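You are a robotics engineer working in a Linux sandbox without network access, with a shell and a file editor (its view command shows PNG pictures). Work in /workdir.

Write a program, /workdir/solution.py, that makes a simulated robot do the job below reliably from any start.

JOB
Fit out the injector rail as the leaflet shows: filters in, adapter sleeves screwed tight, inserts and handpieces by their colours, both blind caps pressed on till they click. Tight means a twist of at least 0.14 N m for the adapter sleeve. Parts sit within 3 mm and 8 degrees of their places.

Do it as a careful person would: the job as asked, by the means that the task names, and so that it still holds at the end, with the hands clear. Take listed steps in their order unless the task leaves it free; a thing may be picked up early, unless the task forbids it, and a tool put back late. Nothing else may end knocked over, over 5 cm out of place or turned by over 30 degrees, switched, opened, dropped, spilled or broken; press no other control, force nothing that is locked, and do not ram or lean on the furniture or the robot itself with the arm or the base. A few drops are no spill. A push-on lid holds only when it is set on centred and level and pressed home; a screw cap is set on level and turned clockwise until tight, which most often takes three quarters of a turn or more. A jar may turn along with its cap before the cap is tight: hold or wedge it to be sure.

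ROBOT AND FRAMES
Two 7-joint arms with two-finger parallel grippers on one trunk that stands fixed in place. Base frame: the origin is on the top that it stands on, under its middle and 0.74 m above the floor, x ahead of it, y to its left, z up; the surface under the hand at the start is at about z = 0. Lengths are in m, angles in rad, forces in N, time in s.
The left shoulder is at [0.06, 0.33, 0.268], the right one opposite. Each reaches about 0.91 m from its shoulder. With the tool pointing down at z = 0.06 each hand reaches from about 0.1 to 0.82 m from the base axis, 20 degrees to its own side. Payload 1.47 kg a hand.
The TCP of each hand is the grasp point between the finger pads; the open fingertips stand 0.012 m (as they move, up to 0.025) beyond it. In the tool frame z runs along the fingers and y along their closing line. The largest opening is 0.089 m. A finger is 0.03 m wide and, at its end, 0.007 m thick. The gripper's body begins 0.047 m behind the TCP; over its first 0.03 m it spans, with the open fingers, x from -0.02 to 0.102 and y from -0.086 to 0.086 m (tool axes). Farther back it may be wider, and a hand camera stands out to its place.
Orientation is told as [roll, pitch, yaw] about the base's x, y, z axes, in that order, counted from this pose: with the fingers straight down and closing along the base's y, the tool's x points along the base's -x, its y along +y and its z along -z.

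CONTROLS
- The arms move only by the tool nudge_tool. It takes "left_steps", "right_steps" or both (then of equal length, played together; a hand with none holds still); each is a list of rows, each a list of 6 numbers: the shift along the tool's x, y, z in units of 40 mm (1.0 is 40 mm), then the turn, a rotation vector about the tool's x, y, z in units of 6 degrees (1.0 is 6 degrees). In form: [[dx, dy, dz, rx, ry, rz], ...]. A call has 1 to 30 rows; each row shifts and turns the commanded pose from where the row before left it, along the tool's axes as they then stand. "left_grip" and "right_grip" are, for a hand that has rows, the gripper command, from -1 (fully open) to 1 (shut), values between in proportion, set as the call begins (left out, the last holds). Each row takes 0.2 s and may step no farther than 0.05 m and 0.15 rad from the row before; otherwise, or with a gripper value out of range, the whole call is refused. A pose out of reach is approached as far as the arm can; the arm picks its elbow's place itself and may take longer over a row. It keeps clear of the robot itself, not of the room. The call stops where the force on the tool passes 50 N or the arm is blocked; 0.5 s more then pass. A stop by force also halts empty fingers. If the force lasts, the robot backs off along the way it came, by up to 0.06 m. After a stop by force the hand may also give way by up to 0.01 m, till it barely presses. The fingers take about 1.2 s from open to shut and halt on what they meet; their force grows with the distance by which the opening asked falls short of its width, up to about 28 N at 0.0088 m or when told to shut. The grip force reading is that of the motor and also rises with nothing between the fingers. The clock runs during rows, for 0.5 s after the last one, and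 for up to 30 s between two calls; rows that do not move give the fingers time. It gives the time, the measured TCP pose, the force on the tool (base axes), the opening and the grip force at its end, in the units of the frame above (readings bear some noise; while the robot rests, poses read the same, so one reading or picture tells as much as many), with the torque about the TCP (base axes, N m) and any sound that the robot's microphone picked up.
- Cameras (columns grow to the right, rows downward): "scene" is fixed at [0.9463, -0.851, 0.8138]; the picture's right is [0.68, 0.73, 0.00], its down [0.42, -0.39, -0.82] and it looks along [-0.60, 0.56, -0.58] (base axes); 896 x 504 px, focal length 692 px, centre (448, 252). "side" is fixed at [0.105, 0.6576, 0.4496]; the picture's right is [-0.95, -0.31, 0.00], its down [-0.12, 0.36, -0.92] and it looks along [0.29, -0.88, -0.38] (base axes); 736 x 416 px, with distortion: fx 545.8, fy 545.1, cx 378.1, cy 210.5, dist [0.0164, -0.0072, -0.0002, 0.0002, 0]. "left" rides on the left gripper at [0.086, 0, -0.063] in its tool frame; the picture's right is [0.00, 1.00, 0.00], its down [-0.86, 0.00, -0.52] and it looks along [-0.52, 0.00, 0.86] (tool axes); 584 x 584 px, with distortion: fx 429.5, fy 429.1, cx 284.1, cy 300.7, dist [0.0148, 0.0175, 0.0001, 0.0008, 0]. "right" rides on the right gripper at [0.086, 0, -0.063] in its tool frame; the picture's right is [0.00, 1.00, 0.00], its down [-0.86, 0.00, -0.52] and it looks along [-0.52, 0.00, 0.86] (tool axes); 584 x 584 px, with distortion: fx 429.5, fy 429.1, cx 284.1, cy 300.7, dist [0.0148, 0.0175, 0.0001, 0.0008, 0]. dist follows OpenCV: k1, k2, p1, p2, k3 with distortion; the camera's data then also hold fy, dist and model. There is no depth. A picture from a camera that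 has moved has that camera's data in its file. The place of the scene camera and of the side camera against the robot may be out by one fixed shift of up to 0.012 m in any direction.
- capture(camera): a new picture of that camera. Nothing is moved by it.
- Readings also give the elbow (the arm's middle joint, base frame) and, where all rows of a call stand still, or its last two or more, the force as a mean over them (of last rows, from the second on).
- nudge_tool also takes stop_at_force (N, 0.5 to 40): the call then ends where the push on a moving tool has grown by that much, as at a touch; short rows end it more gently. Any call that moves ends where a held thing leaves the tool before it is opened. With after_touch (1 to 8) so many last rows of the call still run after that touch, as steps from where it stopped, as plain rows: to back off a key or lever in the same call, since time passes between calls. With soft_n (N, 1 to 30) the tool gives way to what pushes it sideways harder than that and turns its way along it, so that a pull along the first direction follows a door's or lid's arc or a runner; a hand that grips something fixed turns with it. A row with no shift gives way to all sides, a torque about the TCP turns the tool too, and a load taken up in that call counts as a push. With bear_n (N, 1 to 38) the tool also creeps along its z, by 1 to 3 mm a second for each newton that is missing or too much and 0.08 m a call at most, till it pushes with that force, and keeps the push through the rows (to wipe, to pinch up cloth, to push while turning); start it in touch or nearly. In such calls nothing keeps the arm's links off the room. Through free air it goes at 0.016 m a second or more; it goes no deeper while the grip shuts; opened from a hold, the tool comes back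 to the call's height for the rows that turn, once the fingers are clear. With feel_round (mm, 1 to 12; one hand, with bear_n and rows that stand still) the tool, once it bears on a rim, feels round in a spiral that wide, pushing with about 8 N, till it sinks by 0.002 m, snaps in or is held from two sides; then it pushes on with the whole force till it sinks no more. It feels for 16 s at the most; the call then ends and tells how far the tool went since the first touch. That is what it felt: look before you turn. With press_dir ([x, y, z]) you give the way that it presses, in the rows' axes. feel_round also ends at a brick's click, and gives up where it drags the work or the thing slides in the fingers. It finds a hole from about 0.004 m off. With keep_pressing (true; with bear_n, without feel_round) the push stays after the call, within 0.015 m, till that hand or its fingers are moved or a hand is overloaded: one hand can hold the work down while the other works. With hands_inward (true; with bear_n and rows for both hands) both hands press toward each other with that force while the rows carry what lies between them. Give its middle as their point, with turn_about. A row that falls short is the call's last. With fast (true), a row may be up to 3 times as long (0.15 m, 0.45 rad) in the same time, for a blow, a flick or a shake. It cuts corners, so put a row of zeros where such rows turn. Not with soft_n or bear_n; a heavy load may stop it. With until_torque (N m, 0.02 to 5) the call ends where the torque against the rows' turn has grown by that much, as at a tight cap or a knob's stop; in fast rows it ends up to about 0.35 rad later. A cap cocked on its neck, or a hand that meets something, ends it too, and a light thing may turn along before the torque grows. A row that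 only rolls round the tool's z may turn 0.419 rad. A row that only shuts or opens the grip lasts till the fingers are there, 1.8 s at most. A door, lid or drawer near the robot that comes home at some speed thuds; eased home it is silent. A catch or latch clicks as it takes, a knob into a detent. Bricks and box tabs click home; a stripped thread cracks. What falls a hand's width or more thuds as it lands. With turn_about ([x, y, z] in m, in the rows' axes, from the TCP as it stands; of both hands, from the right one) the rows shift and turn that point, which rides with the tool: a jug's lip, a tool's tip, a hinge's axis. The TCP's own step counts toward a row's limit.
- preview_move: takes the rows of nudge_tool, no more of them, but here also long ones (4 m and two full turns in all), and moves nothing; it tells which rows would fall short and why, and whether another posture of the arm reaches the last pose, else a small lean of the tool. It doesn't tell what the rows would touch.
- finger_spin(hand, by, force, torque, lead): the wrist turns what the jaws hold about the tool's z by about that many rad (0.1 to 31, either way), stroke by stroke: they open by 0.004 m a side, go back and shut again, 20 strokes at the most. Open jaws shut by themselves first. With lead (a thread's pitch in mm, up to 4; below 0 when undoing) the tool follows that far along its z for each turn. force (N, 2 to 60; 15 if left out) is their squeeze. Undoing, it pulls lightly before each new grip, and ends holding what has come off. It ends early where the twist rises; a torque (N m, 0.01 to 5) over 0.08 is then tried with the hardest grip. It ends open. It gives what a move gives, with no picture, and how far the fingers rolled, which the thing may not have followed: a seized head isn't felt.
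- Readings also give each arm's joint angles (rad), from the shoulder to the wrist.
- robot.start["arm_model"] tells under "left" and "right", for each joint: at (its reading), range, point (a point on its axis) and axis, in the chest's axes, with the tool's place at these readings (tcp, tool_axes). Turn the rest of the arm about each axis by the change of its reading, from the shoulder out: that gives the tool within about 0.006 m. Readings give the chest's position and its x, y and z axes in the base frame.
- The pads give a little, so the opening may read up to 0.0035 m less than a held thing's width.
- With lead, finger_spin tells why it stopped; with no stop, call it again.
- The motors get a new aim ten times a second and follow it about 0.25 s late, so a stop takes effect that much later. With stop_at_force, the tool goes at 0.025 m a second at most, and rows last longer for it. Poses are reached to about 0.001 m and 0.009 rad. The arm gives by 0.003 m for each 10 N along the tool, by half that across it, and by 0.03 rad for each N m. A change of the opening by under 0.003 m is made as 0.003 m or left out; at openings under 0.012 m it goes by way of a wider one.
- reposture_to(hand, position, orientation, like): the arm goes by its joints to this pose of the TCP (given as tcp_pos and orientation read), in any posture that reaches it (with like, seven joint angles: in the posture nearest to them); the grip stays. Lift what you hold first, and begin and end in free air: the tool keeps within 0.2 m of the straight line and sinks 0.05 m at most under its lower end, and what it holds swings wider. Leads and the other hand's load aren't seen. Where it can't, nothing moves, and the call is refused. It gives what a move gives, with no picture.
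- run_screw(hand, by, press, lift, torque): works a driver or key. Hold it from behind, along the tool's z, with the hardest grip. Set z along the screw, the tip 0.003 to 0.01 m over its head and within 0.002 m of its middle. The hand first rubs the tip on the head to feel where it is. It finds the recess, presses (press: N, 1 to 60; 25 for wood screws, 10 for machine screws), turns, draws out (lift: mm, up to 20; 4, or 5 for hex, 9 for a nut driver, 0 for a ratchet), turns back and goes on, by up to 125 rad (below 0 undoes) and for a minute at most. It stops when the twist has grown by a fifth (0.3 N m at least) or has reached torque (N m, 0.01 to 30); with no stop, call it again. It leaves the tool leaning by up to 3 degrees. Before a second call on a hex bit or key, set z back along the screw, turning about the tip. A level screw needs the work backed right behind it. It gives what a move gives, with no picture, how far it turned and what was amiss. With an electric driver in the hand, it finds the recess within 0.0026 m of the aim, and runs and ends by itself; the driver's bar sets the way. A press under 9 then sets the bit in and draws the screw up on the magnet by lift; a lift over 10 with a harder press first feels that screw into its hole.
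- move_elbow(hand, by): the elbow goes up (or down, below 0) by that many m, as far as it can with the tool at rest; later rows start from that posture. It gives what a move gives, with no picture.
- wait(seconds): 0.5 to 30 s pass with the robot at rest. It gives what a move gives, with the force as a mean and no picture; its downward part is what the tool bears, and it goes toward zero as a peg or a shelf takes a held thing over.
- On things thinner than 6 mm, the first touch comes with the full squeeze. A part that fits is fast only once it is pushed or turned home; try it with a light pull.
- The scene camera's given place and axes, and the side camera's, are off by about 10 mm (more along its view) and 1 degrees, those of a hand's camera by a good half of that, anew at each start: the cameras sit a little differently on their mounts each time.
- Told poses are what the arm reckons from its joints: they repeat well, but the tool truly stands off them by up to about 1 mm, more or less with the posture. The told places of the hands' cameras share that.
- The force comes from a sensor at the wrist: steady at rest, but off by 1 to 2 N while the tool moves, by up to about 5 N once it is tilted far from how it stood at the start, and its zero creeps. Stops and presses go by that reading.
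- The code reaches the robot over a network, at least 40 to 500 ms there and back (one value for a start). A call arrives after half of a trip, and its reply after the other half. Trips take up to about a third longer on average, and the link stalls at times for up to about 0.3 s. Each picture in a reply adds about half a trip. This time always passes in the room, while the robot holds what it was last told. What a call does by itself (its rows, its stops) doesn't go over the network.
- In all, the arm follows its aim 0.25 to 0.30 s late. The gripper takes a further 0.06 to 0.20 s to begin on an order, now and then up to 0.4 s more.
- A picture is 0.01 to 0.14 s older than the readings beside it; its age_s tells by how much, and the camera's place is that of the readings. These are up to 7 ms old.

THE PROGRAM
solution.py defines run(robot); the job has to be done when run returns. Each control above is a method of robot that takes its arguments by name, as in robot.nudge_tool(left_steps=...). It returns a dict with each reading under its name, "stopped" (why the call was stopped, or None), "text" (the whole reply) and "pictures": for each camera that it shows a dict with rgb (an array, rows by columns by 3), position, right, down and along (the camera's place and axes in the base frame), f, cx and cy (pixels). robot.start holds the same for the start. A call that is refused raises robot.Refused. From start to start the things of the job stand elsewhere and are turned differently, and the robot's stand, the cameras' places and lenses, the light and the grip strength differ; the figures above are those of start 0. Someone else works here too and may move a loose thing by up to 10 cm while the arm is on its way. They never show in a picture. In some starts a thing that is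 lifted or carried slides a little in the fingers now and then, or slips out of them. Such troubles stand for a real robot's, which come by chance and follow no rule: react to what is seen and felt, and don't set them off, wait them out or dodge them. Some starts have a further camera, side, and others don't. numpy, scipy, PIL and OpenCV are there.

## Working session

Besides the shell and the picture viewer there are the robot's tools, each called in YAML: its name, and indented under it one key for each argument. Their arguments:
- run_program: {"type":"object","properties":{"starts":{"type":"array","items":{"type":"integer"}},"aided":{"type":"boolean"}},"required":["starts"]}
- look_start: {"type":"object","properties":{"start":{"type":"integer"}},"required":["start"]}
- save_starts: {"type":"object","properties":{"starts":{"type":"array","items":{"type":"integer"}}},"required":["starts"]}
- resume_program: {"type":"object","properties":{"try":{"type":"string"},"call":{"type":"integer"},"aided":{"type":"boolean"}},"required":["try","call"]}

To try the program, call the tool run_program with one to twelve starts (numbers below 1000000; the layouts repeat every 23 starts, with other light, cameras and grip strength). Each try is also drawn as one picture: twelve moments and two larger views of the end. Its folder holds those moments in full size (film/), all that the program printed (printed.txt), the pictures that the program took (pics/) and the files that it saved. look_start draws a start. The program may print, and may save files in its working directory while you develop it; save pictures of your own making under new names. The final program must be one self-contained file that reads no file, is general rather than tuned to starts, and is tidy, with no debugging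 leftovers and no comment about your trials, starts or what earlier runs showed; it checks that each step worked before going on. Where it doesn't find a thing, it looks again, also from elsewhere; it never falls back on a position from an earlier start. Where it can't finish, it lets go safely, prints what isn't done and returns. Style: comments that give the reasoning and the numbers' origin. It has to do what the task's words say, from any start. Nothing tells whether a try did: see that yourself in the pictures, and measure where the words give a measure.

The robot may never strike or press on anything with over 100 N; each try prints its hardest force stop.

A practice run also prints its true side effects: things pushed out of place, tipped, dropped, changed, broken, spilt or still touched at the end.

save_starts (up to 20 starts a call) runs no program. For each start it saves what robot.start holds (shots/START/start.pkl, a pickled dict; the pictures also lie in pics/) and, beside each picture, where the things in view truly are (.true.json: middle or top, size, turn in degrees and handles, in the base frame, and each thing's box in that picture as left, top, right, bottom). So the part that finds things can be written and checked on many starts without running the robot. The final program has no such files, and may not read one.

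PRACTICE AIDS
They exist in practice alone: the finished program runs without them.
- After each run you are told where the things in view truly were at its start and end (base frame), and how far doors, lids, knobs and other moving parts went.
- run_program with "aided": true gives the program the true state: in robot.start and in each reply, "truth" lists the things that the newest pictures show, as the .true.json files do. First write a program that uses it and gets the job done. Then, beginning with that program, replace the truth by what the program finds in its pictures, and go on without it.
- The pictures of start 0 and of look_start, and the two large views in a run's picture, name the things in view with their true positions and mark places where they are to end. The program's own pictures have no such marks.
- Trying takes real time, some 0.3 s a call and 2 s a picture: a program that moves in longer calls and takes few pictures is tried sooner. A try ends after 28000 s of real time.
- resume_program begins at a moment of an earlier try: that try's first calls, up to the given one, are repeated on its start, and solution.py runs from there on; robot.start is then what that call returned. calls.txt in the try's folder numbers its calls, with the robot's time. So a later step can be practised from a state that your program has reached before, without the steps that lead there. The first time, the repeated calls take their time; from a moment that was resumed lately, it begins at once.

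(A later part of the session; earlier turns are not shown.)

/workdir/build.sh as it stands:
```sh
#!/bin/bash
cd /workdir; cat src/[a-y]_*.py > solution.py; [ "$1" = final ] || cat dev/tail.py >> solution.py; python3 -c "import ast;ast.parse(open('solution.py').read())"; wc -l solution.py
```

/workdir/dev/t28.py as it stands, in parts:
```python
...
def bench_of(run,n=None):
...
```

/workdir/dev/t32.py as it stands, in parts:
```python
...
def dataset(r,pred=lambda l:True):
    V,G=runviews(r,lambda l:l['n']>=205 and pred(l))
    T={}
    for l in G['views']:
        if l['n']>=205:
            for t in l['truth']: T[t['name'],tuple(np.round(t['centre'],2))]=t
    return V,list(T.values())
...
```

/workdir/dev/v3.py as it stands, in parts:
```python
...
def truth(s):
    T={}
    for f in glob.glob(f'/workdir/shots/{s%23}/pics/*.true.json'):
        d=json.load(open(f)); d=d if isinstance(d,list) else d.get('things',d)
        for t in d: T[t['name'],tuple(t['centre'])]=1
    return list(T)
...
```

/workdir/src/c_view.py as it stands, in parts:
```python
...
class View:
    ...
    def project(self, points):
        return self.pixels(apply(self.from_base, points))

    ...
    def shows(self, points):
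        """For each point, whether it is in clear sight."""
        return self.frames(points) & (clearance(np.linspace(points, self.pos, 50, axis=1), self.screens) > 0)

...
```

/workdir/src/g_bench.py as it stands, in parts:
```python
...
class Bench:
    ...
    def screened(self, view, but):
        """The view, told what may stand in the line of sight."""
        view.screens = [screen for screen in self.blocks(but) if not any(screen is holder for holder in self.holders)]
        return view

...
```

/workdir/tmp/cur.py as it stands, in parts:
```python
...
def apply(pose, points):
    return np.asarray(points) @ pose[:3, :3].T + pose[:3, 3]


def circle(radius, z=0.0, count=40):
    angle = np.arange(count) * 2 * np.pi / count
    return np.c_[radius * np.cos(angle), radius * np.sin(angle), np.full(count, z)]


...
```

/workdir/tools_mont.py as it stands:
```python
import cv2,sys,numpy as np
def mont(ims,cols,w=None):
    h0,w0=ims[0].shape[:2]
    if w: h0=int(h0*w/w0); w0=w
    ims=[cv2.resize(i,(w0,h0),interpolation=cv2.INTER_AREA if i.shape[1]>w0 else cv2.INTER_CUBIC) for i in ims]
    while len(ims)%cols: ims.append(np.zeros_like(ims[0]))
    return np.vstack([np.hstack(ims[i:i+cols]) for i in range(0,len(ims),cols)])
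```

```bash
cd /workdir && cat src/i_job.py; cat dev/tail.py
```

```text
# ---------------------------------------------------------------------------------------------
# The job
# ---------------------------------------------------------------------------------------------

class Job:
    def __init__(self, robot):
        self.arms = [Arm(robot, "left"), Arm(robot, "right")]
        self.arm = None         # the arm that is at work; the other one is parked
        self.bench = Bench(self.arms)
        self.planner = Planner(self.arms, self.bench)
        self.colours = None     # of the four middle ports
        self.missed = None      # where a part was last missed or lost
        self.steps = []         # (kind, colour, port), in the leaflet's order
        self.done = {}          # for each step that is done, its part

    def bring(self, arm, pose):
        """Takes an empty hand to a pose high above the bench."""
        if self.arm not in (None, arm):
            self.arm.park()
        self.arm = arm
        arm.rise()
        arm.reposture(pose)

    # ---- Looking round ----

    def look_from(self, spot, pitch, yaw=None):
        """A picture from 0.42 above this spot, by the arm and the turn of the wrist that come easiest; or None."""
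        options = []
        poses = [tool_pose([*spot[:2], 0.42], turn, pitch) @ frame(-CAMERA[:3, 3]) for turn in YAWS]
        points = np.array([apply(pose, hand_points(WIDEST)) for pose in poses])
        free = clearance(points, self.bench.robot + self.bench.boards) > 0.03
        for arm in self.arms:
            leeway = np.where(free, arm.leeway(poses), -1)
            costs = 0.6 * (arm is not self.arm) + 2 * (apart(spot, arm.base * [1, -1, 1]) < 0.3) - np.minimum(leeway, 0.6)
            costs += 0 if yaw is None else abs((YAWS - yaw + np.pi) % (2 * np.pi) - np.pi)
            options += [(cost, arm, pose) for cost, pose, left in zip(costs, poses, leeway) if left > 0.1]
        for _, arm, pose in sorted(options, key=lambda option: option[0])[:12:4]:
            try:
                self.bring(arm, pose)
            except Setback:
                continue
            if arm.width < 0.08:
                arm.open_to(WIDEST)
            return arm.look()
        return None

    def calibrate(self, arm, rail):
        """Four pictures from over the rail's middle, each at another opening and a quarter turn on."""
        middle, views = rail[:3, 3], []
        azimuth, _ = arm.bearing(rail)
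        self.bring(arm, tool_pose(middle + UP * TRAVEL, azimuth + np.pi / 4))
        for quarter, width in enumerate((WIDEST, 0.065, 0.045, 0.03)):
            arm.open_to(width)
            arm.reposture(tool_pose(middle + UP * 0.19, azimuth + np.pi / 4 + quarter * np.pi / 2))
            views.append(arm.look())
        arm.mount, rail = mount_and_rail(views, mount_from_fingers(views), rail)
        for view in views:
            view.set_mount(arm.mount)
        return rail, views

    def survey_rail(self):
        """Finds the rail, calibrates both cameras over it and reads its labels."""
        for spot in grid([0.26, 0.4, 0.15], [-0.2, 0.0, -0.1, 0.1, -0.3, 0.25]):
            view = self.look_from(spot, 0.35, np.pi / 2)
            rail = view and find_rail(view)
            if rail is None:
                continue
            try:
                rails, views = {}, []
                for arm in sorted(self.arms, key=lambda arm: arm is not self.arm):
                    rails[arm], seen = self.calibrate(arm, rail)
                    rail, views = rails[arm], views + seen
            except Setback:
                continue
            for side in (np.eye(4), frame(turn=UP * np.pi)):
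                self.colours = read_labels(views, rail @ side)
                if self.colours:
                    self.bench.rail = rail @ side
                    self.bench.ports = {arm: apply(rails[arm] @ side, PORTS) for arm in self.arms}
                    return
        raise Setback("the rail with its four coloured labels was not found")

    def survey_parts(self):
        """Slanting pictures along the rail show the parts, the handpieces' bands and the leaflet behind them."""
        bench, rail = self.bench, self.bench.rail
        stations = np.linspace(-0.3, 0.3, 5) * np.sign((rail[:3, 3] - self.arm.base) @ rail[:3, 1])
        views = [self.look_from(apply(rail, [-0.1, y, 0]), 0.17, yaw_of(rail)) for y in stations]
        views = [view for view in views if view]
        leaflet = find_leaflet(views)
        if leaflet:
            bench.boards = [block(leaflet[0] @ frame([0.047, 0, 0]), 0.05, leaflet[1], -0.01, 0.31)]
        for view in views:
            bench.note(view)
        bench.add_holders()

    def search(self, kind, colour):
        """The waiting parts of this sort. If none is known, it looks from more and more places until it sees one."""
        bench = self.bench
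        near = bench.rail[:3, 3] if self.missed is None else self.missed
        spots = apply(bench.rail, grid([-0.3, -0.08, 0.12], [-0.48, -0.26, 0, 0.26, 0.48], [0]))
        for spot in [near] + sorted(spots, key=lambda spot: apart(spot, near)):
            view = not bench.waiting(kind, colour) and self.look_from(spot, 0.4, yaw_of(bench.rail))
            if view:
                bench.note(view)
        return bench.waiting(kind, colour)

    def sits(self, kind, colour, port):
        """Whether such a part sits on the port, as seen from where the hand is or else from either side."""
        bench = self.bench
        for y in (None, -0.08, 0.08):
            spot = None if y is None else apply(bench.rail, PORTS[port] + [-0.15, y, 0])
            view = self.arm.look() if y is None else self.look_from(spot, 0.2, yaw_of(bench.rail))
            target = bench.seated(self.arm, kind, colour, port)
            seen = view and locate(bench.screened(view, bench.on_port(port)), target, 0.004)
            if seen and apart(seen.pos, target.pos) < 0.0025:
                return True
        return False

    # ---- Moving one part ----

    def take(self, move):
        """Looks at the part from above and from close by, and shuts the fingers on it; gives the way on."""
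        arm, part, bench = move.arm, move.part, self.bench
        out, top = way_out(part, move.grip)
        self.bring(arm, top)
        bench.note(arm.look())
        if part not in bench.loose or np.isinf(self.planner.taking_costs(arm, part, [move.grip], move.opening)[0]):
            raise Upset("things have been moved")
        way = next((way for way in islice(self.planner.routes(move), 6) if arm.can([out, move.grip, *way, move.goal])), None)
        if way is None:
            raise Setback(f"the {arm.side} arm can't reach all of the way")
        arm.open_to(move.opening)
        try:
            arm.go(out, standoff(part, move.grip))
            seen = locate(bench.screened(arm.look(), bench.itself(part)), part, 0.008)
            bench.loose.remove(part)
            if seen is None:
                self.missed = part.pos
                raise Setback("it is not where it was")
            move.part = seen
            bench.loose.append(seen)
            if arm.feel(backed(move.grip, 0.02), move.grip) and norm((arm.pose - move.grip)[:3, 3]) > 0.003:
                raise Setback("the fingers met something on the way down")
            move.held = inv(arm.pose) @ seen.pose
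            move.held[1, 3] = 0     # the pads centre it
            arm.open_to(part.kind.hold)
            # The pads give by up to 3.5 mm, rubber is squeezed by 4 mm, and the handpieces taper.
            if not (arm.holding and -0.007 < arm.width - 2 * part.kind.radius < 0.002):
                raise Setback("the fingers did not close on it")
        except Setback:
            arm.open_to(move.opening)
            arm.move(standoff(part, move.grip), out)
            raise
        bench.loose.remove(seen)
        return [lifted(seen, arm.aim)] + way[1:]

    def line_up(self, move):
        """Measures the part in the fingers, and its port by what lies right under it."""
        arm, bench, port = move.arm, self.bench, move.port
        view = bench.screened(arm.look(), [] if port is None else bench.on_port(port))
        move.held = inv(view.hand) @ see_held(view, move.part.at(view.hand @ move.held)).pose
        if port is None:
            return
        expected, below = bench.ports[arm][port], bench.on_port(port)
        if not below:
            middle = port_near(view, expected, 0.003)
        else:
            # A filter has play in its port and shows its middle poorly.
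            top = bench.seated(arm, below[-1].kind, below[-1].colour, port)
            seen = top.kind is not FILTER and locate(view, top, 0.003)
            middle = seen.pos if seen and apart(seen.pos, expected) < 0.003 else None
        if middle is not None:
            bench.ports[arm][port, :2] = move.target.pose[:2, 3] = middle[:2]

    def set_in(self, move):
        """Lowers the held part until it rests in or on its seat; from the second try on it feels round a rim."""
        arm, kind = move.arm, move.part.kind
        for attempt in range(4):
            self.line_up(move)
            arm.go(raised(move.goal, move.hover), step=0.015)
            arm.feel(raised(move.goal, -0.004))
            if not arm.holding:
                break
            if attempt > 0 and arm.pose[2, 3] - move.goal[2, 3] > kind.slack:
                arm.press(8, feel_round=4)
            if arm.pose[2, 3] - move.goal[2, 3] < kind.slack:
                return
            arm.go(raised(move.goal, move.hover), step=0.015)
        raise Setback("it does not go in")

    def set_down(self, move):
        """Lowers the held part until it touches the bench."""
        if not move.target.lying:
            self.line_up(move)
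        move.arm.go(raised(move.goal, move.hover), step=0.015)
        move.arm.feel(raised(move.goal, -0.015))

    def let_go(self, move, part):
        """Opens the hand and draws it back from the part, which is left as given."""
        arm = move.arm
        arm.open_to(move.opening if move.port is not None or part.lying else 0.05)
        arm.move(standoff(part, arm.aim), step=0.02)
        arm.aim = arm.pose

    def put_back(self, move, way):
        """Back the way it came and down by touch, since it may hang lower than it did."""
        arm = move.arm
        reached = int(np.argmin([norm((pose - arm.pose)[:3, 3]) for pose in way]))
        if reached > 0:
            arm.move(*way[reached:0:-1])
        arm.feel(way[0], move.grip)
        self.let_go(move, move.part)
        arm.move(way_out(move.part, arm.aim)[0])
        self.bench.loose.append(move.part)

    def transfer(self, move):
        """Takes the part and brings it to rest at its target, still held."""
        arm, way = move.arm, self.take(move)
        width = arm.width
        try:
            if not move.hover:
                arm.feel(move.goal, force=10)
                return
            arm.go(way[0], step=0.015)
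            if arm.width < width - 0.001:
                raise Upset("it slid in the fingers")
            arm.go(*way[1:])
            if move.port is None:
                self.set_down(move)
            else:
                self.set_in(move)
        except Setback:
            arm.open_to(move.part.kind.hold)    # fingers that are following a sliding part get there first
            if arm.holding:
                self.put_back(move, way)
                raise
            self.missed = arm.pose[:3, 3]
            arm.open_to(move.opening)
            raise Loss("it slipped out of the fingers") from None

    # ---- Making it fast ----

    def screw(self, move, afresh):
        """Takes the sleeve again, centred on its port, and turns it tight. Its thread takes three turns of 1.5 mm."""
        arm = move.arm
        arm.open_to(SLEEVE.opening)
        arm.go(grip_pose(SLEEVE, move.target.pos + UP * 0.004, yaw_of(arm.aim)), step=0.015)
        arm.open_to(0)
        if afresh:
            arm.spin(-13.0, -1.5)
            arm.open_to(0)
        arm.press(6)
        tight = any(arm.spin(13.0, 1.5) for _ in range(3))
        self.let_go(move, move.target)
        return tight

    def press_on(self, move, force):
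        """Presses on the part's top with the shut fingertips; gives how far that then stands above its place."""
        arm = move.arm
        pose = backed(tool_pose(move.target.mark, yaw_of(arm.aim)), tip_depth(0))
        arm.open_to(0)
        arm.go(raised(pose, 0.02), step=0.015)
        arm.feel(raised(pose, -0.004))
        if force:
            arm.press(force)
            arm.move(raised(pose, 0.015), step=0.015)
            arm.feel(raised(pose, -0.004))
        gap = arm.pose[2, 3] - pose[2, 3]
        arm.move(raised(pose, 0.05))
        arm.open_to(move.opening)
        return gap

    def fasten(self, move):
        """Makes the part fast and lets go of it; whether it went home."""
        kind = move.part.kind
        if kind in (FILTER, HANDPIECE):
            move.arm.press(5 if kind is FILTER else 12)
            self.let_go(move, move.target)
            return True
        if kind is not SLEEVE:
            self.let_go(move, move.target)
        for attempt in range(3):
            try:
                tight = kind is not SLEEVE or self.screw(move, afresh=attempt > 0)
                # A cap snaps on under 35 N at the most. One that has not stands over 4 mm high, as does a cocked sleeve.
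                if self.press_on(move, {SLEEVE: 0, CAP: 38, INSERT: 15}[kind]) < 0.003 and tight:
                    return True
            except Setback as setback:
                print(f"{move.part}: {setback}")
                self.let_go(move, move.target)
        return False

    # ---- The steps ----

    def see_heading(self, part):
        """Finds which way a handpiece faces that has been stood on the bench, from straight above."""
        if self.look_from(part.pos, 0.4):
            low = raised(self.arm.aim, -0.13)
            if np.isfinite(self.planner.costs(self.arm, [[self.arm.aim, low]], WIDEST, [])[0]):
                self.arm.move(low)
            part.pose = seen_from_above(self.arm.look(), part)

    def fit(self, kind, colour, port):
        """Brings a part to the port and makes it fast, with as many moves and new tries as that takes."""
        bench, self.planner.failed = self.bench, []
        bench.wanted = {step[0] for step in self.steps if step not in self.done}
        for _ in range(20):
            parts = self.search(kind, colour)
            for part in parts:
                if kind is HANDPIECE and not part.lying and part.pos[2] < 0.002:
                    self.see_heading(part)
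            move = self.planner.next_move(parts, port, self.arm)
            if move is None:
                return
            try:
                self.transfer(move)
            except Setback as setback:
                print(f"{move.part}: {setback}")
                if not isinstance(setback, Upset):
                    self.planner.failed.append(move)
                if not isinstance(setback, Loss):
                    continue
                home = kind in (FILTER, HANDPIECE)  # these fit loosely, and may have fallen into place
            else:
                if move.port is None:
                    self.let_go(move, move.target)
                    bench.loose.append(move.target)
                    continue
                home = self.fasten(move)
            if self.sits(kind, colour, port):
                bench.fitted.append(bench.seated(self.arm, kind, colour, port))
                if not kind.sunk:
                    bench.clearings.append(move.part.pos)
                if home:
                    self.done[kind, colour, port] = bench.fitted[-1]
                return

    def fit_all(self, kind):
        """All steps with this kind of part, and once more those that failed. Nothing goes on top of a failed step."""
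        for step in 2 * [step for step in self.steps if step[0] is kind]:
            below = [other for other in self.steps[:self.steps.index(step)] if other[2] == step[2]]
            if all(other in self.done for other in below) and len(self.bench.on_port(step[2])) == len(below):
                self.fit(*step)

    def work(self):
        for arm in self.arms[::-1]:
            arm.move(raised(arm.aim, max(0.0, 0.36 - arm.aim[2, 3])))
            arm.park()
        self.survey_rail()
        self.survey_parts()
        middle = list(enumerate(self.colours, start=1))
        self.steps = [(kind, "", port) for kind in (FILTER, SLEEVE) for port, _ in middle] + [(CAP, "", 0), (CAP, "", 5)]
        self.steps += [(kind, colour, port) for kind in (INSERT, HANDPIECE) for port, colour in middle]
        for kind in (FILTER, SLEEVE, CAP, INSERT, HANDPIECE):
            self.fit_all(kind)
        self.finish()

    def finish(self):
        """The handpieces only stand in their inserts, so all of them get a last look from the front."""
        self.look_from(apply(self.bench.rail, [-0.15, 0, 0]), 0.2, yaw_of(self.bench.rail))
        for step in [step for step in self.done if step[0] is HANDPIECE]:
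            if not self.sits(*step):
                self.bench.fitted.remove(self.done.pop(step))
                self.fit(*step)
        for kind, colour, port in self.steps:
            if (kind, colour, port) not in self.done:
                print(f"Not done: the {colour} {kind.name} on port {port + 1}".replace("  ", " "))
        self.arm.park()


def run(robot):
    try:
        Job(robot).work()
    except Setback as setback:
        print(f"Stopped, with empty hands: {setback}")


# ================= development logging (not part of the final program) =================
import sys as _sys, pickle as _pickle, time as _time, traceback as _tb
np.set_printoptions(precision=4, suppress=True, linewidth=200)
_run, _LOG = run, []
_out = None
def log(*a): print(*a, file=_out, flush=True)
class _Proxy:
    def __init__(s, r): s._r = r; s.n = 0; s.start = r.start; s.Refused = r.Refused; s.clock = 0
    def __getattr__(s, name):
        f = getattr(s._r, name)
        def call(**k):
            s.n += 1
            who = '/'.join(x.name for x in _tb.extract_stack()[-6:-1] if x.name not in ('nudge', 'move', 'wrapped', 'run', '<module>'))
            try: d = f(**k)
            except s.Refused as e:
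                log(s.n, name, who, 'REFUSED', e); raise
            if name == 'capture': s.truth = d.get('truth')
            if name == 'preview_move' and 'fall short' in d['text']: log(s.n, 'preview', d['text'][:400].replace('\n', ' | '))
            if name in ('capture', 'preview_move'): return d
            side = k.get('hand') or ('left' if 'left_steps' in k else 'right')
            opts = {a: (round(b, 2) if isinstance(b, float) else b) for a, b in k.items() if a not in ('hand', 'position', 'orientation', 'like', 'press_dir') and not a.endswith('steps')}
            s.clock = d['clock']
            log(s.n, f"{d['clock']:.0f}s", side[0], who[-40:], opts or '', np.array(d[side + '_tcp_pos']), 'w', d[side + '_width'], d[side + '_grip_force'], 'F', np.array(d[side + '_contact_force']),
                'q7', round(d[side + '_joint angles'][6], 1), (d.get('stopped') or '')[:150], d.get('heard') or '', *[f'{x}={d[x]}' for x in ('fingers rolled', 'strokes') if x in d])
            return d
        return call
_look = Arm.look
def _look2(self):
    v = _look(self); v.n = self.robot.n
    _LOG.append(dict(n=v.n, truth=self.robot.truth, side=self.side, hand=v.hand, w=v.width, mount=self.mount, aim=self.aim, who=[x.name for x in _tb.extract_stack()[-4:-1]]))
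    log(v.n, '  look', self.side[0], 'pose-aim', np.round((self.pose - self.aim)[:3, 3] * 1e3, 1), np.round(turn_between(self.aim, self.pose) * 1e3, 0))
    return v
Arm.look = _look2
def _ypr(p): return f'y{np.degrees(yaw_of(p)):.0f}p{np.degrees(np.arcsin(p[2, 0])):.0f}r{np.degrees(np.arcsin(p[2, 1])):.0f}'
def _fmt(x):
    if isinstance(x, Part): return f'<{x} {x.mark if x.lying else x.pos} {x.score:.2f}' + (f' {"~" * int(x.lying)}h{np.degrees(x.heading):.0f} t{np.degrees(np.arcsin(min(1, x.pose[2, 2]))):.0f}' if x.kind is HANDPIECE else '') + '>'
    if isinstance(x, Move): return f'Move({x.arm.side} {_fmt(x.part)} {_ypr(x.grip)} -> {_fmt(x.target)} {_ypr(x.goal)} hover {x.hover:.3f})'
    if isinstance(x, list) and len(x) > 10 and isinstance(x[0], np.ndarray): return f'way(z {x[3][2, 3]:.3f} mid {x[len(x) // 2][:2, 3]})'
    if isinstance(x, np.ndarray) and x.shape == (4, 4): return f'{x[:3, 3]}r{np.round(cv2.Rodrigues(x[:3, :3].copy())[0].ravel(), 3)}'
    if isinstance(x, (list, tuple)): return '(' + ' '.join(map(_fmt, x)) + ')'
    if isinstance(x, View): return 'view'
    if isinstance(x, Kind): return x.name
    if isinstance(x, Arm): return x.side
    if isinstance(x, float): return f'{x:.4f}'
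    return '' if isinstance(x, (Job, Bench, Planner)) else str(x)
def _wrap(owner, name, args=True):
    f = getattr(owner, name, None) if owner else globals().get(name)
    if f is None: return
    def wrapped(*a, **k):
        inner = any(x.name == 'find_parts' for x in _tb.extract_stack()[-8:])
        t = _time.process_time()
        try: r = f(*a, **k)
        except Setback as e:
            log('    ', name, 'SETBACK', e); raise
        if not inner: log('    ', name, _fmt(a) if args else '', '->', _fmt(r), f'{_time.process_time() - t:.1f}s')
        return r
    if owner: setattr(owner, name, wrapped)
    else: globals()[name] = wrapped
for _n in ('find_rail', 'mount_and_rail', 'read_labels', 'find_leaflet'): _wrap(None, _n, False)
for _n in ('locate', 'see_held'): _wrap(None, _n)
for _n in ('fit', 'take', 'set_in', 'screw', 'press_on', 'sits', 'put_back', 'transfer', 'see_heading', 'search'): _wrap(Job, _n, _n in ('fit', 'sits', 'see_heading'))
_wrap(Planner, 'next_move')
_SNAPS = {}
def _snap(J):
    B = J.bench; P = lambda ps: [(p.kind.name, p.colour, p.pose.copy(), p.score) for p in ps]
    return dict(loose=P(B.loose), fitted=P(B.fitted), holders=B.holders, boards=B.boards, clearings=list(B.clearings), ports={a.side: p.copy() for a, p in B.ports.items()})
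def _restore(J, S):
    B = J.bench; K = {k.name: k for k in (FILTER, SLEEVE, CAP, INSERT, HANDPIECE)}; P = lambda ps: [Part(K[k], c, p, s) for k, c, p, s in ps]
    B.loose, B.fitted, B.holders, B.boards, B.clearings = P(S['loose']), P(S['fitted']), S['holders'], S['boards'], S['clearings']
    B.ports = {a: S['ports'][a.side] for a in J.arms}
_fit = Job.fit
def _fit2(self, *a):
    _SNAPS.setdefault(len(self.bench.fitted), dict(_snap(self), call=self.arms[0].robot.n)); _fit(self, *a)
Job.fit = _fit2
_note = Bench.note
def _note2(self, view):
    old = list(self.loose); t = _time.process_time(); _note(self, view)
    log('     note +', _fmt([p for p in self.loose if p not in old]), '-', _fmt([p for p in old if p not in self.loose]), f'{_time.process_time() - t:.1f}s')
Bench.note = _note2
_init = Job.__init__
def _init2(self, robot):
    global _job
    _init(self, robot); _job = self
Job.__init__ = _init2
def run(robot):
    global _out
    _out = open('out.txt', 'w')
    try: _run(_Proxy(robot))
    except Exception: log(_tb.format_exc()); print(_tb.format_exc()[-600:])
    log('loose', _fmt(_job.bench.loose))
    _pickle.dump(dict(views=_LOG, snaps=_SNAPS, rail=_job.bench.rail, mounts={a.side: a.mount for a in _job.arms}), open('log.pkl', 'wb'))
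```

```bash
cd /workdir && cat dev/v3.py dev/t32.py dev/t28.py dev/resume.py dev/cut.sh dev/pics.py tmp/drops.py; ls; ls tries 2>/dev/null | tail -30
```

```text
import sys,glob,json; sys.path.insert(0,'/workdir')
for f in sorted(glob.glob('/workdir/src/[a-y]_*.py')): exec(compile(open(f).read(),f,'exec'))
import pickle,time
from tools_mont import mont
np.set_printoptions(precision=4, suppress=True, linewidth=170)
def load(p): return pickle.load(open(p,'rb'))
def show(s,pts=(),scale=1,col=(0,0,255),im=None):
    if im is None: im=cv2.resize(np.clip(s.rgb[...,::-1]*150,0,255).astype(np.uint8),None,fx=scale,fy=scale,interpolation=cv2.INTER_CUBIC)
    for p in pts:
        if np.all(np.abs(p)<2000): cv2.circle(im,(int((p[0]+.5)*scale*16-8),int((p[1]+.5)*scale*16-8)),12,col,-1,cv2.LINE_AA,4)
    return im
def crop(v,part,txt='',n=200):
    p,t=part_outline(part.kind,apply(inv(part.pose),v.pos)); u=v.project(apply(part.pose,p)); sc=n/max(np.ptp(u,axis=0).max()*1.8,40)
    im=cv2.getRectSubPix(show(v,u,sc),(n,n),tuple(map(float,(u.min(0)+u.max(0))/2*sc))); cv2.putText(im,txt,(2,12),0,0.4,(0,255,255),1); return im
def views_of(L,side,names=None,mount=CAMERA):
    L=[l for l in L if l['side']==side]; rot=lambda p:Rotation.from_matrix(np.c_[p['right'],p['down'],p['along']]).as_matrix()@CAMERA[:3,:3].T
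    off=np.median([rot(l['pic']).T@(l['pic']['position']-l['p']) for l in L],0); out=[]
    for l in L:
        if names and l['name'] not in names: continue
        h=np.eye(4); h[:3,:3]=rot(l['pic']); h[:3,3]=l['pic']['position']-h[:3,:3]@off
        v=View(l['pic'],h,l['w'],mount); v.l=l; out.append(v)
    return out
def truth(s):
    T={}
    for f in glob.glob(f'/workdir/shots/{s%23}/pics/*.true.json'):
        d=json.load(open(f)); d=d if isinstance(d,list) else d.get('things',d)
        for t in d: T[t['name'],tuple(t['centre'])]=1
    return list(T)
def picfiles(run): return sorted([f[:-4] for f in glob.glob(f'/workdir/runs/{run}/pics/*.png') if not f.split('/')[-1].startswith('000')],key=lambda f:int(f.split('/')[-1].split('_')[0]))[-len(load(f'/workdir/runs/{run}/log.pkl')['views']):]
def pic(f):
    d=json.load(open(f+'.json')); d['rgb']=cv2.imread(f+'.png')[...,::-1]; return d
def runviews(run,pred=lambda l:True,final=False):
    G=load(f'/workdir/runs/{run}/log.pkl'); out=[]
    for l,f in zip(G['views'],picfiles(run)):
        if pred(l):
            v=View(pic(f),l['hand'],l['w'],G['mounts'][l['side']] if final else l['mount']); v.l=l; v.n=l['n']; out.append(v)
    return out,G
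from t28 import *
def dataset(r,pred=lambda l:True):
    V,G=runviews(r,lambda l:l['n']>=205 and pred(l))
    T={}
    for l in G['views']:
        if l['n']>=205:
            for t in l['truth']: T[t['name'],tuple(np.round(t['centre'],2))]=t
    return V,list(T.values())
if __name__=='__main__':
  for r in ('017_start101','017_start107'):
    V,T=dataset(r,lambda l:l['hand'][2,3]>0.25); J,B=bench_of(r,0); R=[]
    for v in V:
        B.screened(v,B.loose)
        for t in T:
            c=np.array(t['centre'])
            if 'filter' in t['name'] and v.shows(c+circle(0.014)).all() and norm(c-v.pos)<0.55:
                a=v.sample(v.rgb,v.project(c+circle(0.003))).mean(0); b=np.median(v.sample(v.rgb,v.project(c*[1,1,0]+circle(0.025))),0)
                R.append([a.mean(),a[0]/a[2],b.mean(),b[0]/b[2],a[0]/a[2]/(b[0]/b[2])])
    print(r,len(R)); print(np.percentile(R,[0,5,25,50,75,100],axis=0).round(2))
    ims=[]
    for v in V[4:8]:
        s=cv2.GaussianBlur(v.rgb,(0,0),1.2); w=s[...,0]/s[...,2]
        ims+=[np.uint8(np.clip((w-1)*1000+60,0,255))[...,None].repeat(3,2)]
  for v in V[4:8]: ims+=[np.uint8(np.clip(cv2.GaussianBlur(norm(v.slopes[0.5],axis=2),(0,0),5)*400,0,255))[...,None].repeat(3,2)]
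  cv2.imwrite('/workdir/tmp/m0.png',mont(ims,4,340))
from v3 import *
import v3
def bench_of(run,n=None):
    G=load(f'/workdir/runs/{run}/log.pkl'); s=int(run.split('start')[1])
    class R: start=load(f'/workdir/shots/{s%23}/start.pkl')
    J=Job(R); B=J.bench; S=G['snaps'][max(G['snaps']) if n is None else n]; B.rail=G['rail']
    K = {k.name: k for k in (FILTER, SLEEVE, CAP, INSERT, HANDPIECE)}; P = lambda ps: [Part(K[k], c, p, s) for k, c, p, s in ps]
    B.loose, B.fitted, B.holders, B.boards, B.clearings = P(S['loose']), P(S['fitted']), S['holders'], S['boards'], S['clearings']
    B.ports = {a: S['ports'][a.side] for a in J.arms}
    for a in J.arms: a.mount=G['mounts'][a.side]
    return J,B
if __name__=='__main__':
    J,B=bench_of('015_start103')
    V,G=runviews('015_start103',lambda l:l['n'] in (140,152))
    for v in V:
        B.screened(v,B.loose); print(v.pos,[round(float(clearance(np.array([v.pos]),[b])),4) for b in B.boards])
        for h in (79,79.5,80,80.3,81):
            p=Part(HANDPIECE,'red',lying_pose(np.array([0.4038,-0.0785,0.0095]),np.radians(h)))
            r=locate(v,p,0.008); print(v.n,h,v.shows(apply(p.pose,part_points(HANDPIECE))).mean(),r and (r.mark,r.score))
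"""resume.py RUN NFITTED body.py : dev solution that restores a job's state from a run's log and runs body(job)."""
import sys,pickle,base64,subprocess,zlib,os
sys.path.insert(0,'/workdir/dev')
RUN,n,body=sys.argv[1],int(sys.argv[2]),open(sys.argv[3]).read()
G=pickle.load(open(f'/workdir/runs/{RUN}/log.pkl','rb')); s=int(RUN.split('start')[1])
st=pickle.load(open(f'/workdir/shots/{s%23}/start.pkl','rb'))
snap=G.get('snaps',{}).get(n); cache=f'/workdir/tmp/snap_{RUN}_{n}.pkl'
if snap is None and os.path.exists(cache): snap=pickle.load(open(cache,'rb'))
if snap is None:
    from t17 import *
    J,B=surveyed(RUN)
    for k,c,p in steps[:n]:
        part=B.waiting(k,c)[0]; B.loose.remove(part); B.fitted.append(B.seated(J.arms[0],k,c,p))
        if not k.sunk: B.clearings.append(part.pos)
    P = lambda ps: [(p.kind.name, p.colour, p.pose.copy(), p.score) for p in ps]
    snap=dict(loose=P(B.loose), fitted=P(B.fitted), holders=B.holders, boards=B.boards, clearings=list(B.clearings), ports={a.side: p.copy() for a, p in B.ports.items()})
    pickle.dump(snap,open(cache,'wb'))
print('call',snap.get('call'))
state=dict(rail=G['rail'],mounts=G['mounts'],start={k:st[k] for k in ('arm_model','chest position')},snap=snap)
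subprocess.run('/workdir/build.sh',stdout=subprocess.DEVNULL,cwd='/workdir')
open('/workdir/solution.py','a').write(f'''
import base64 as _b64, zlib as _zl
_S = _pickle.loads(_zl.decompress(_b64.b64decode({base64.b64encode(zlib.compress(pickle.dumps(state)))!r})))
{body}
def _run(robot):
    robot.start = {{**_S['start'], **robot.start}}
    if 'left_tcp_pos' not in robot.start: robot.start.update(robot.wait(seconds=0.5))
    J = Job(robot); B = J.bench; B.rail = _S['rail']; J.colours = ['red', 'blue', 'green', 'yellow']
    for a in J.arms: a.mount = _S['mounts'][a.side]
    J.arm = min(J.arms, key=lambda a: abs(a.pose[1, 3] + 0.0))
    middle = list(enumerate(J.colours, start=1))
    J.steps = [(FILTER, "", p) for p, _ in middle] + [(SLEEVE, "", p) for p, _ in middle] + [(CAP, "", 0), (CAP, "", 5)] + [(k, c, p) for k in (INSERT, HANDPIECE) for p, c in middle]
    _restore(J, _S['snap']); J.done = dict(zip(J.steps, B.fitted))
    body(J)
''')
#!/bin/bash
# cut.sh run from to : compact view of the log between two call numbers
awk -v a=$2 -v b=$3 '$1 ~ /^[0-9]+$/ {n=$1} n>=a && n<=b' /workdir/runs/$1/out.txt | sed -E 's/ +/ /g; s/\[ /[/g; s/ \]/]/g; s/r\[[^]]*\]//g; s/(fit|work)\///g; s/stop_at_force/saf/' | cut -c1-${4:-230}
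import sys; sys.path.insert(0,'/workdir/dev')
from v3 import *
# usage: pics.py cols width run:n,n,n run:n-n ...   (call numbers as in out.txt)
ims=[]
for a in sys.argv[3:]:
    run,ns=a.split(':'); G=load(f'/workdir/runs/{run}/log.pkl')
    for part in ns.split(','):
        lo,hi=(list(map(int,part.split('-')))*2)[:2]
        for l,f in zip(G['views'],picfiles(run)):
            if lo<=l['n']<=hi:
                im=cv2.imread(f+'.png'); cv2.putText(im,f"{run[9:]}:{l['n']} {l['who'][-1]}",(5,25),0,0.9,(0,255,255),2); ims.append(im)
cv2.imwrite('/workdir/tmp/m0.png',mont(ims,int(sys.argv[1]),int(sys.argv[2])))
def _work(J):
    for arm in J.arms[::-1]:
        arm.move(raised(arm.aim, max(0.0, 0.36 - arm.aim[2, 3]))); arm.park()
    J.survey_rail(); J.survey_parts(); B = J.bench
    rng = np.random.default_rng(int(abs(J.arms[0].pose[0, 3]) * 1e7))
    middle = list(enumerate(J.colours, start=1))
    steps = [(k, "", p) for k in (FILTER, SLEEVE) for p, _ in middle] + [(CAP, "", 0), (CAP, "", 5)] + [(INSERT, c, p) for p, c in middle]
    _SNAPS[0] = dict(_snap(J), call=J.arms[0].robot.n)
    for kind, colour, port in steps:
        parts = B.waiting(kind, colour)
        move = parts and J.planner.next_move(parts, port, J.arm)
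        if not move: continue
        note = Bench.note; Bench.note = lambda *a: None
        try:
            way = J.take(move); arm = move.arm
            k = int(rng.integers(2, 19)); arm.go(*way[:k])
            arm.move(*way[k:k + 6], **{arm.side + '_grip': 1 - 2 * (2 * kind.radius + 0.006) / WIDEST})
            log('DROP', kind.name, colour, k, arm.pose[:3, 3])
        except Setback as e: log('FAILED', e)
        Bench.note = note
    things = {}
    for spot in grid([0.15, 0.33], [-0.42, -0.21, 0.0, 0.2]):
        if J.look_from(spot, 0.4, 0.0):
            for t in J.arm.robot.truth: things[t['name'], tuple(np.round(t['centre'], 2))] = t
    for t in things.values():
        if any(n in t['name'] for n in ('filter', 'sleeve', 'cap', 'insert')): print(t['name'], t['centre'], t['tilt'], end='; ')
    for t in things.values():
        if any(n in t['name'] for n in ('filter', 'sleeve', 'cap', 'insert')) and t['centre'][2] > 0:
            grips = [tool_pose([*t['centre'][:2], t['centre'][2] + 0.07], y, p) for y in YAWS for p in (0, -0.6, 0.6)]
            grips = [backed(tool_pose(t['centre'], y, p), 0.075) for y in YAWS for p in (0, -0.7, 0.7)]
            opts = []
            for arm in J.arms:
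                c = J.planner.costs(arm, [[g, raised(g, TRAVEL - g[2, 3])] for g in grips], 0.046, []) + rng.random(len(grips)) + 0.5 * (arm is not J.arm)
                opts.append((c.min(), arm, grips[c.argmin()]))
            c, arm, g = min(opts, key=lambda o: o[0])
            if c < 2:
                try:
                    J.bring(arm, raised(g, TRAVEL - g[2, 3])); arm.open_to(0.046); arm.look(); arm.go(g); arm.look()
                except Setback as e: log('FAILED', e)
Job.work = _work
build.sh
dev
pics
runs
shots
solution.py
src
start0
tmp
tools_mont.py
```

```bash
cd /workdir && ./build.sh && cp -r src tmp/src_pre018 && ls runs | tr '\n' ' '; echo; grep -h -i -H "slip\|slid\|left the tool" runs/*/printed.txt | cut -c1-170 | head -30; python3 - <<'E'
import sys; sys.path.insert(0,'dev')
from v3 import *
for s in (0,5,22):
    print(s,[(n[:14],round(c[0],2),round(c[1],2)) for n,c in truth(s)])
E
```

```text
1694 solution.py
003_start0 004_start0 005_start0 006_start0 007_start0 008_start0 009_start1 009_start10 009_start13 009_start15 009_start19 009_start2 009_start22 009_start3 009_start5 009_start7 010_start0 010_start13 010_start17 010_start22 010_start5 010_start8 011_start0 011_start5 012_start101 012_start102 012_start103 012_start104 012_start105 012_start106 012_start107 012_start114 013_start103 014_start103 015_start103 016_start102 016_start114 017_start101 017_start105 017_start107 
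runs/012_start102/printed.txt:blue handpiece: it has slipped out of the fingers
runs/012_start102/printed.txt:yellow handpiece: it has slipped out of the fingers
runs/012_start104/printed.txt:blue handpiece: the right arm did not get through: stopped in row 15 (right hand): the held thing left the tool; the commanded pose is now t
runs/012_start106/printed.txt:green handpiece: the right arm did not get through: stopped in row 8 (right hand): the held thing left the tool; the commanded pose is now t
runs/016_start102/printed.txt:sleeve: it slipped out of the fingers
runs/016_start102/printed.txt:blue insert: it slipped out of the fingers
runs/016_start114/printed.txt:cap: the left arm did not get through: stopped in row 1 (left hand): the held thing left the tool; the commanded pose is now the measured on
0 [('ceramic filter', 0.4, 0.2), ('red insert', 0.18, -0.34), ('red-banded han', 0.38, -0.39), ('ceramic filter', 0.4, 0.16), ('blue insert', 0.19, -0.43), ('blue-banded ha', 0.38, -0.49), ('ceramic filter', 0.4, 0.11), ('green insert', 0.19, -0.48), ('green-banded h', 0.39, -0.34), ('ceramic filter', 0.4, 0.07), ('yellow insert', 0.27, -0.47), ('yellow-banded ', 0.38, -0.44), ('adapter sleeve', 0.26, 0.07), ('adapter sleeve', 0.2, 0.11), ('adapter sleeve', 0.18, 0.03), ('adapter sleeve', 0.34, 0.09)]
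5 [('ceramic filter', 0.4, 0.2), ('red insert', 0.2, -0.33), ('red-banded han', 0.38, -0.39), ('ceramic filter', 0.4, 0.16), ('blue insert', 0.26, -0.36), ('blue-banded ha', 0.38, -0.49), ('ceramic filter', 0.4, 0.11), ('green insert', 0.3, -0.47), ('green-banded h', 0.39, -0.34), ('ceramic filter', 0.4, 0.07), ('yellow insert', 0.14, -0.4), ('yellow-banded ', 0.38, -0.44), ('adapter sleeve', 0.24, 0.08), ('adapter sleeve', 0.14, 0.05), ('adapter sleeve', 0.32, 0.07), ('adapter sleeve', 0.33, 0.14)]
22 [('ceramic filter', 0.56, 0.29), ('red insert', 0.13, -0.04), ('red-banded han', 0.14, -0.12), ('ceramic filter', 0.53, 0.26), ('blue insert', 0.04, 0.08), ('blue-banded ha', 0.06, -0.19), ('ceramic filter', 0.5, 0.23), ('green insert', 0.06, -0.12), ('green-banded h', 0.17, -0.09), ('ceramic filter', 0.47, 0.19), ('yellow insert', -0.09, 0.01), ('yellow-banded ', 0.1, -0.16), ('adapter sleeve', 0.35, 0.39), ('adapter sleeve', 0.42, 0.4), ('adapter sleeve', 0.3, 0.32), ('adapter sleeve', 0.41, 0.3)]
```

```bash
cd /workdir/dev && cat > t40.py <<'E'
from t32 import *
import pickle
D={}
for r in ('017_start101','017_start105','017_start107'):
    V,T=dataset(r)
    print(r,len(V),[(v.n,round(v.hand[2,3],2)) for v in V][:40])
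    print([(t['name'][:10],np.round(t['centre'],3).tolist(),t['tilt'],t.get('turn')) for t in T if 'hand' not in t['name']])
print(T[0])
E
python3 t40.py
```

```text
017_start101 31 [(205, np.float64(0.33)), (207, np.float64(0.33)), (210, np.float64(0.33)), (213, np.float64(0.33)), (215, np.float64(0.33)), (217, np.float64(0.33)), (220, np.float64(0.33)), (223, np.float64(0.33)), (225, np.float64(0.06)), (230, np.float64(0.33)), (232, np.float64(0.07)), (236, np.float64(0.33)), (238, np.float64(0.08)), (242, np.float64(0.33)), (244, np.float64(0.07)), (248, np.float64(0.33)), (250, np.float64(0.08)), (254, np.float64(0.33)), (256, np.float64(0.07)), (260, np.float64(0.33)), (262, np.float64(0.06)), (266, np.float64(0.33)), (268, np.float64(0.07)), (272, np.float64(0.33)), (274, np.float64(0.09)), (278, np.float64(0.33)), (280, np.float64(0.09)), (284, np.float64(0.33)), (286, np.float64(0.07)), (290, np.float64(0.33)), (292, np.float64(0.09))]
[('ceramic fi', [0.447, 0.016, 0.006], 90, None), ('red insert', [0.233, -0.409, 0.015], 75, None), ('ceramic fi', [0.33, 0.166, 0.006], 90, None), ('blue inser', [0.245, -0.361, 0.013], 0, None), ('ceramic fi', [0.298, 0.004, 0.006], 90, None), ('green inse', [0.202, -0.433, 0.015], 75, None), ('ceramic fi', [0.419, -0.177, 0.006], 90, None), ('yellow ins', [0.235, -0.445, 0.013], 0, None), ('adapter sl', [0.443, 0.057, 0.015], 90, None), ('adapter sl', [0.307, 0.035, 0.015], 90, None), ('adapter sl', [0.375, -0.223, 0.015], 90, None), ('adapter sl', [0.415, 0.015, 0.015], 90, None)]
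017_start105 6 [(205, np.float64(0.33)), (208, np.float64(0.33)), (211, np.float64(0.33)), (213, np.float64(0.33)), (215, np.float64(0.33)), (218, np.float64(0.33))]
[]
017_start107 31 [(205, np.float64(0.33)), (207, np.float64(0.33)), (210, np.float64(0.33)), (213, np.float64(0.33)), (215, np.float64(0.33)), (217, np.float64(0.33)), (220, np.float64(0.33)), (223, np.float64(0.33)), (225, np.float64(0.06)), (229, np.float64(0.33)), (231, np.float64(0.09)), (235, np.float64(0.33)), (237, np.float64(0.06)), (241, np.float64(0.33)), (243, np.float64(0.07)), (247, np.float64(0.33)), (249, np.float64(0.06)), (254, np.float64(0.33)), (256, np.float64(0.07)), (260, np.float64(0.33)), (262, np.float64(0.08)), (266, np.float64(0.33)), (268, np.float64(0.07)), (272, np.float64(0.33)), (274, np.float64(0.07)), (278, np.float64(0.33)), (280, np.float64(0.08)), (284, np.float64(0.33)), (286, np.float64(0.1)), (290, np.float64(0.33)), (292, np.float64(0.09))]
[('ceramic fi', [0.45, -0.052, 0.006], 90, None), ('red insert', [0.335, -0.138, 0.015], 75, None), ('ceramic fi', [0.43, 0.068, 0.006], 90, None), ('blue inser', [0.296, -0.37, 0.015], 75, None), ('ceramic fi', [0.35, 0.039, 0.006], 90, None), ('green inse', [0.263, -0.442, 0.015], 75, None), ('ceramic fi', [0.267, 0.082, 0.006], 90, None), ('yellow ins', [0.208, -0.381, 0.016], 89, None), ('adapter sl', [0.207, 0.142, 0.016], 90, None), ('adapter sl', [0.435, -0.093, 0.022], 180, None), ('adapter sl', [0.241, 0.07, 0.022], 0, None), ('adapter sl', [0.312, -0.183, 0.015], 90, None)]
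{'name': 'ceramic filter', 'centre': [0.45, -0.052, 0.006], 'size': [0.012, 0.012, 0.024], 'yaw': -4.0, 'tilt': 90, 'foot_top_z': [-0.001, 0.013]}
```

```bash
cd /workdir/dev && cat > t41.py <<'E'
from t32 import *
ims=[]
def cut(v,c,size=0.09,n=150):
    u=v.project(c); s=size*v.lens[0,0]/apply(v.from_base,c)[2]
    im=np.clip(v.rgb[...,::-1]*150,0,255).astype(np.uint8); sc=n/s
    M=np.array([[sc,0,n/2-sc*u[0]],[0,sc,n/2-sc*u[1]]]); return cv2.warpAffine(im,M,(n,n),flags=cv2.INTER_CUBIC)
if __name__=='__main__':
  for r in ('017_start101','017_start107'):
    V,T=dataset(r); J,B=bench_of(r,0)
    for t in T:
        if 'sleeve' not in t['name']: continue
        c=np.array(t['centre']); vs=[v for v in V if B.screened(v,B.loose).shows(c+circle(0.02)).mean()>0.8]
        vs.sort(key=lambda v:norm(v.pos-c)); pick=[vs[int(k*(len(vs)-1)/3.5)] for k in range(4)]
        for v in pick:
            im=cut(v,c); cv2.putText(im,f"{v.n} t{t['tilt']} {norm(v.pos-c):.2f}",(2,12),0,0.4,(0,255,255),1); ims.append(im)
  cv2.imwrite('/workdir/tmp/m0.png',mont(ims,8,150))
E
python3 t41.py
```

```text
Traceback (most recent call last):
  File "/workdir/dev/t41.py", line 13, in <module>
    vs.sort(key=lambda v:norm(v.pos-c)); pick=[vs[int(k*(len(vs)-1)/3.5)] for k in range(4)]
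                                               ~~^^^^^^^^^^^^^^^^^^^^^^^^
IndexError: list index out of range
```

View /workdir/tmp/m0.png

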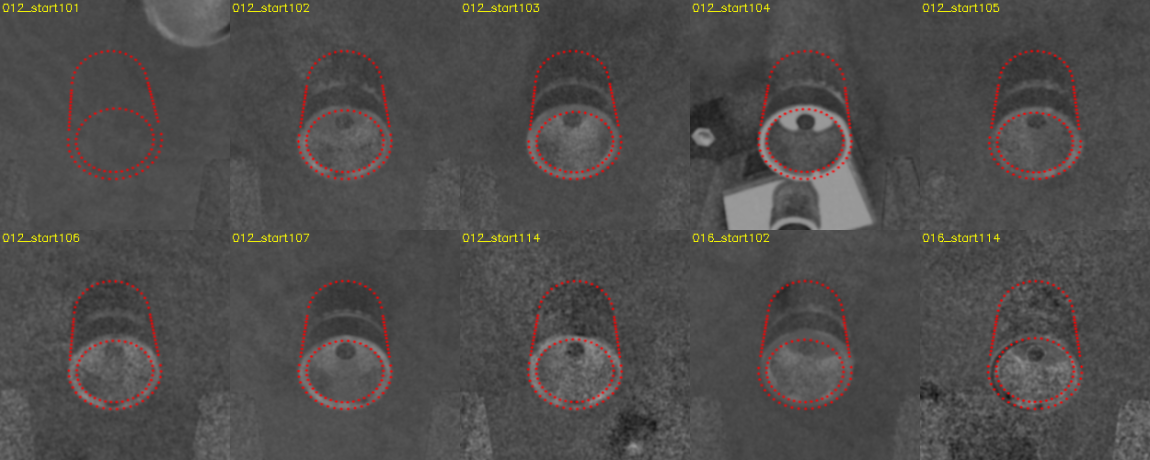

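```bash
cd /workdir/dev && sed -i 's/B.screened(v,B.loose).shows(c+circle(0.02))/v.frames(c+circle(0.02))/' t41.py && python3 t41.py
```

```text
(no output)
```

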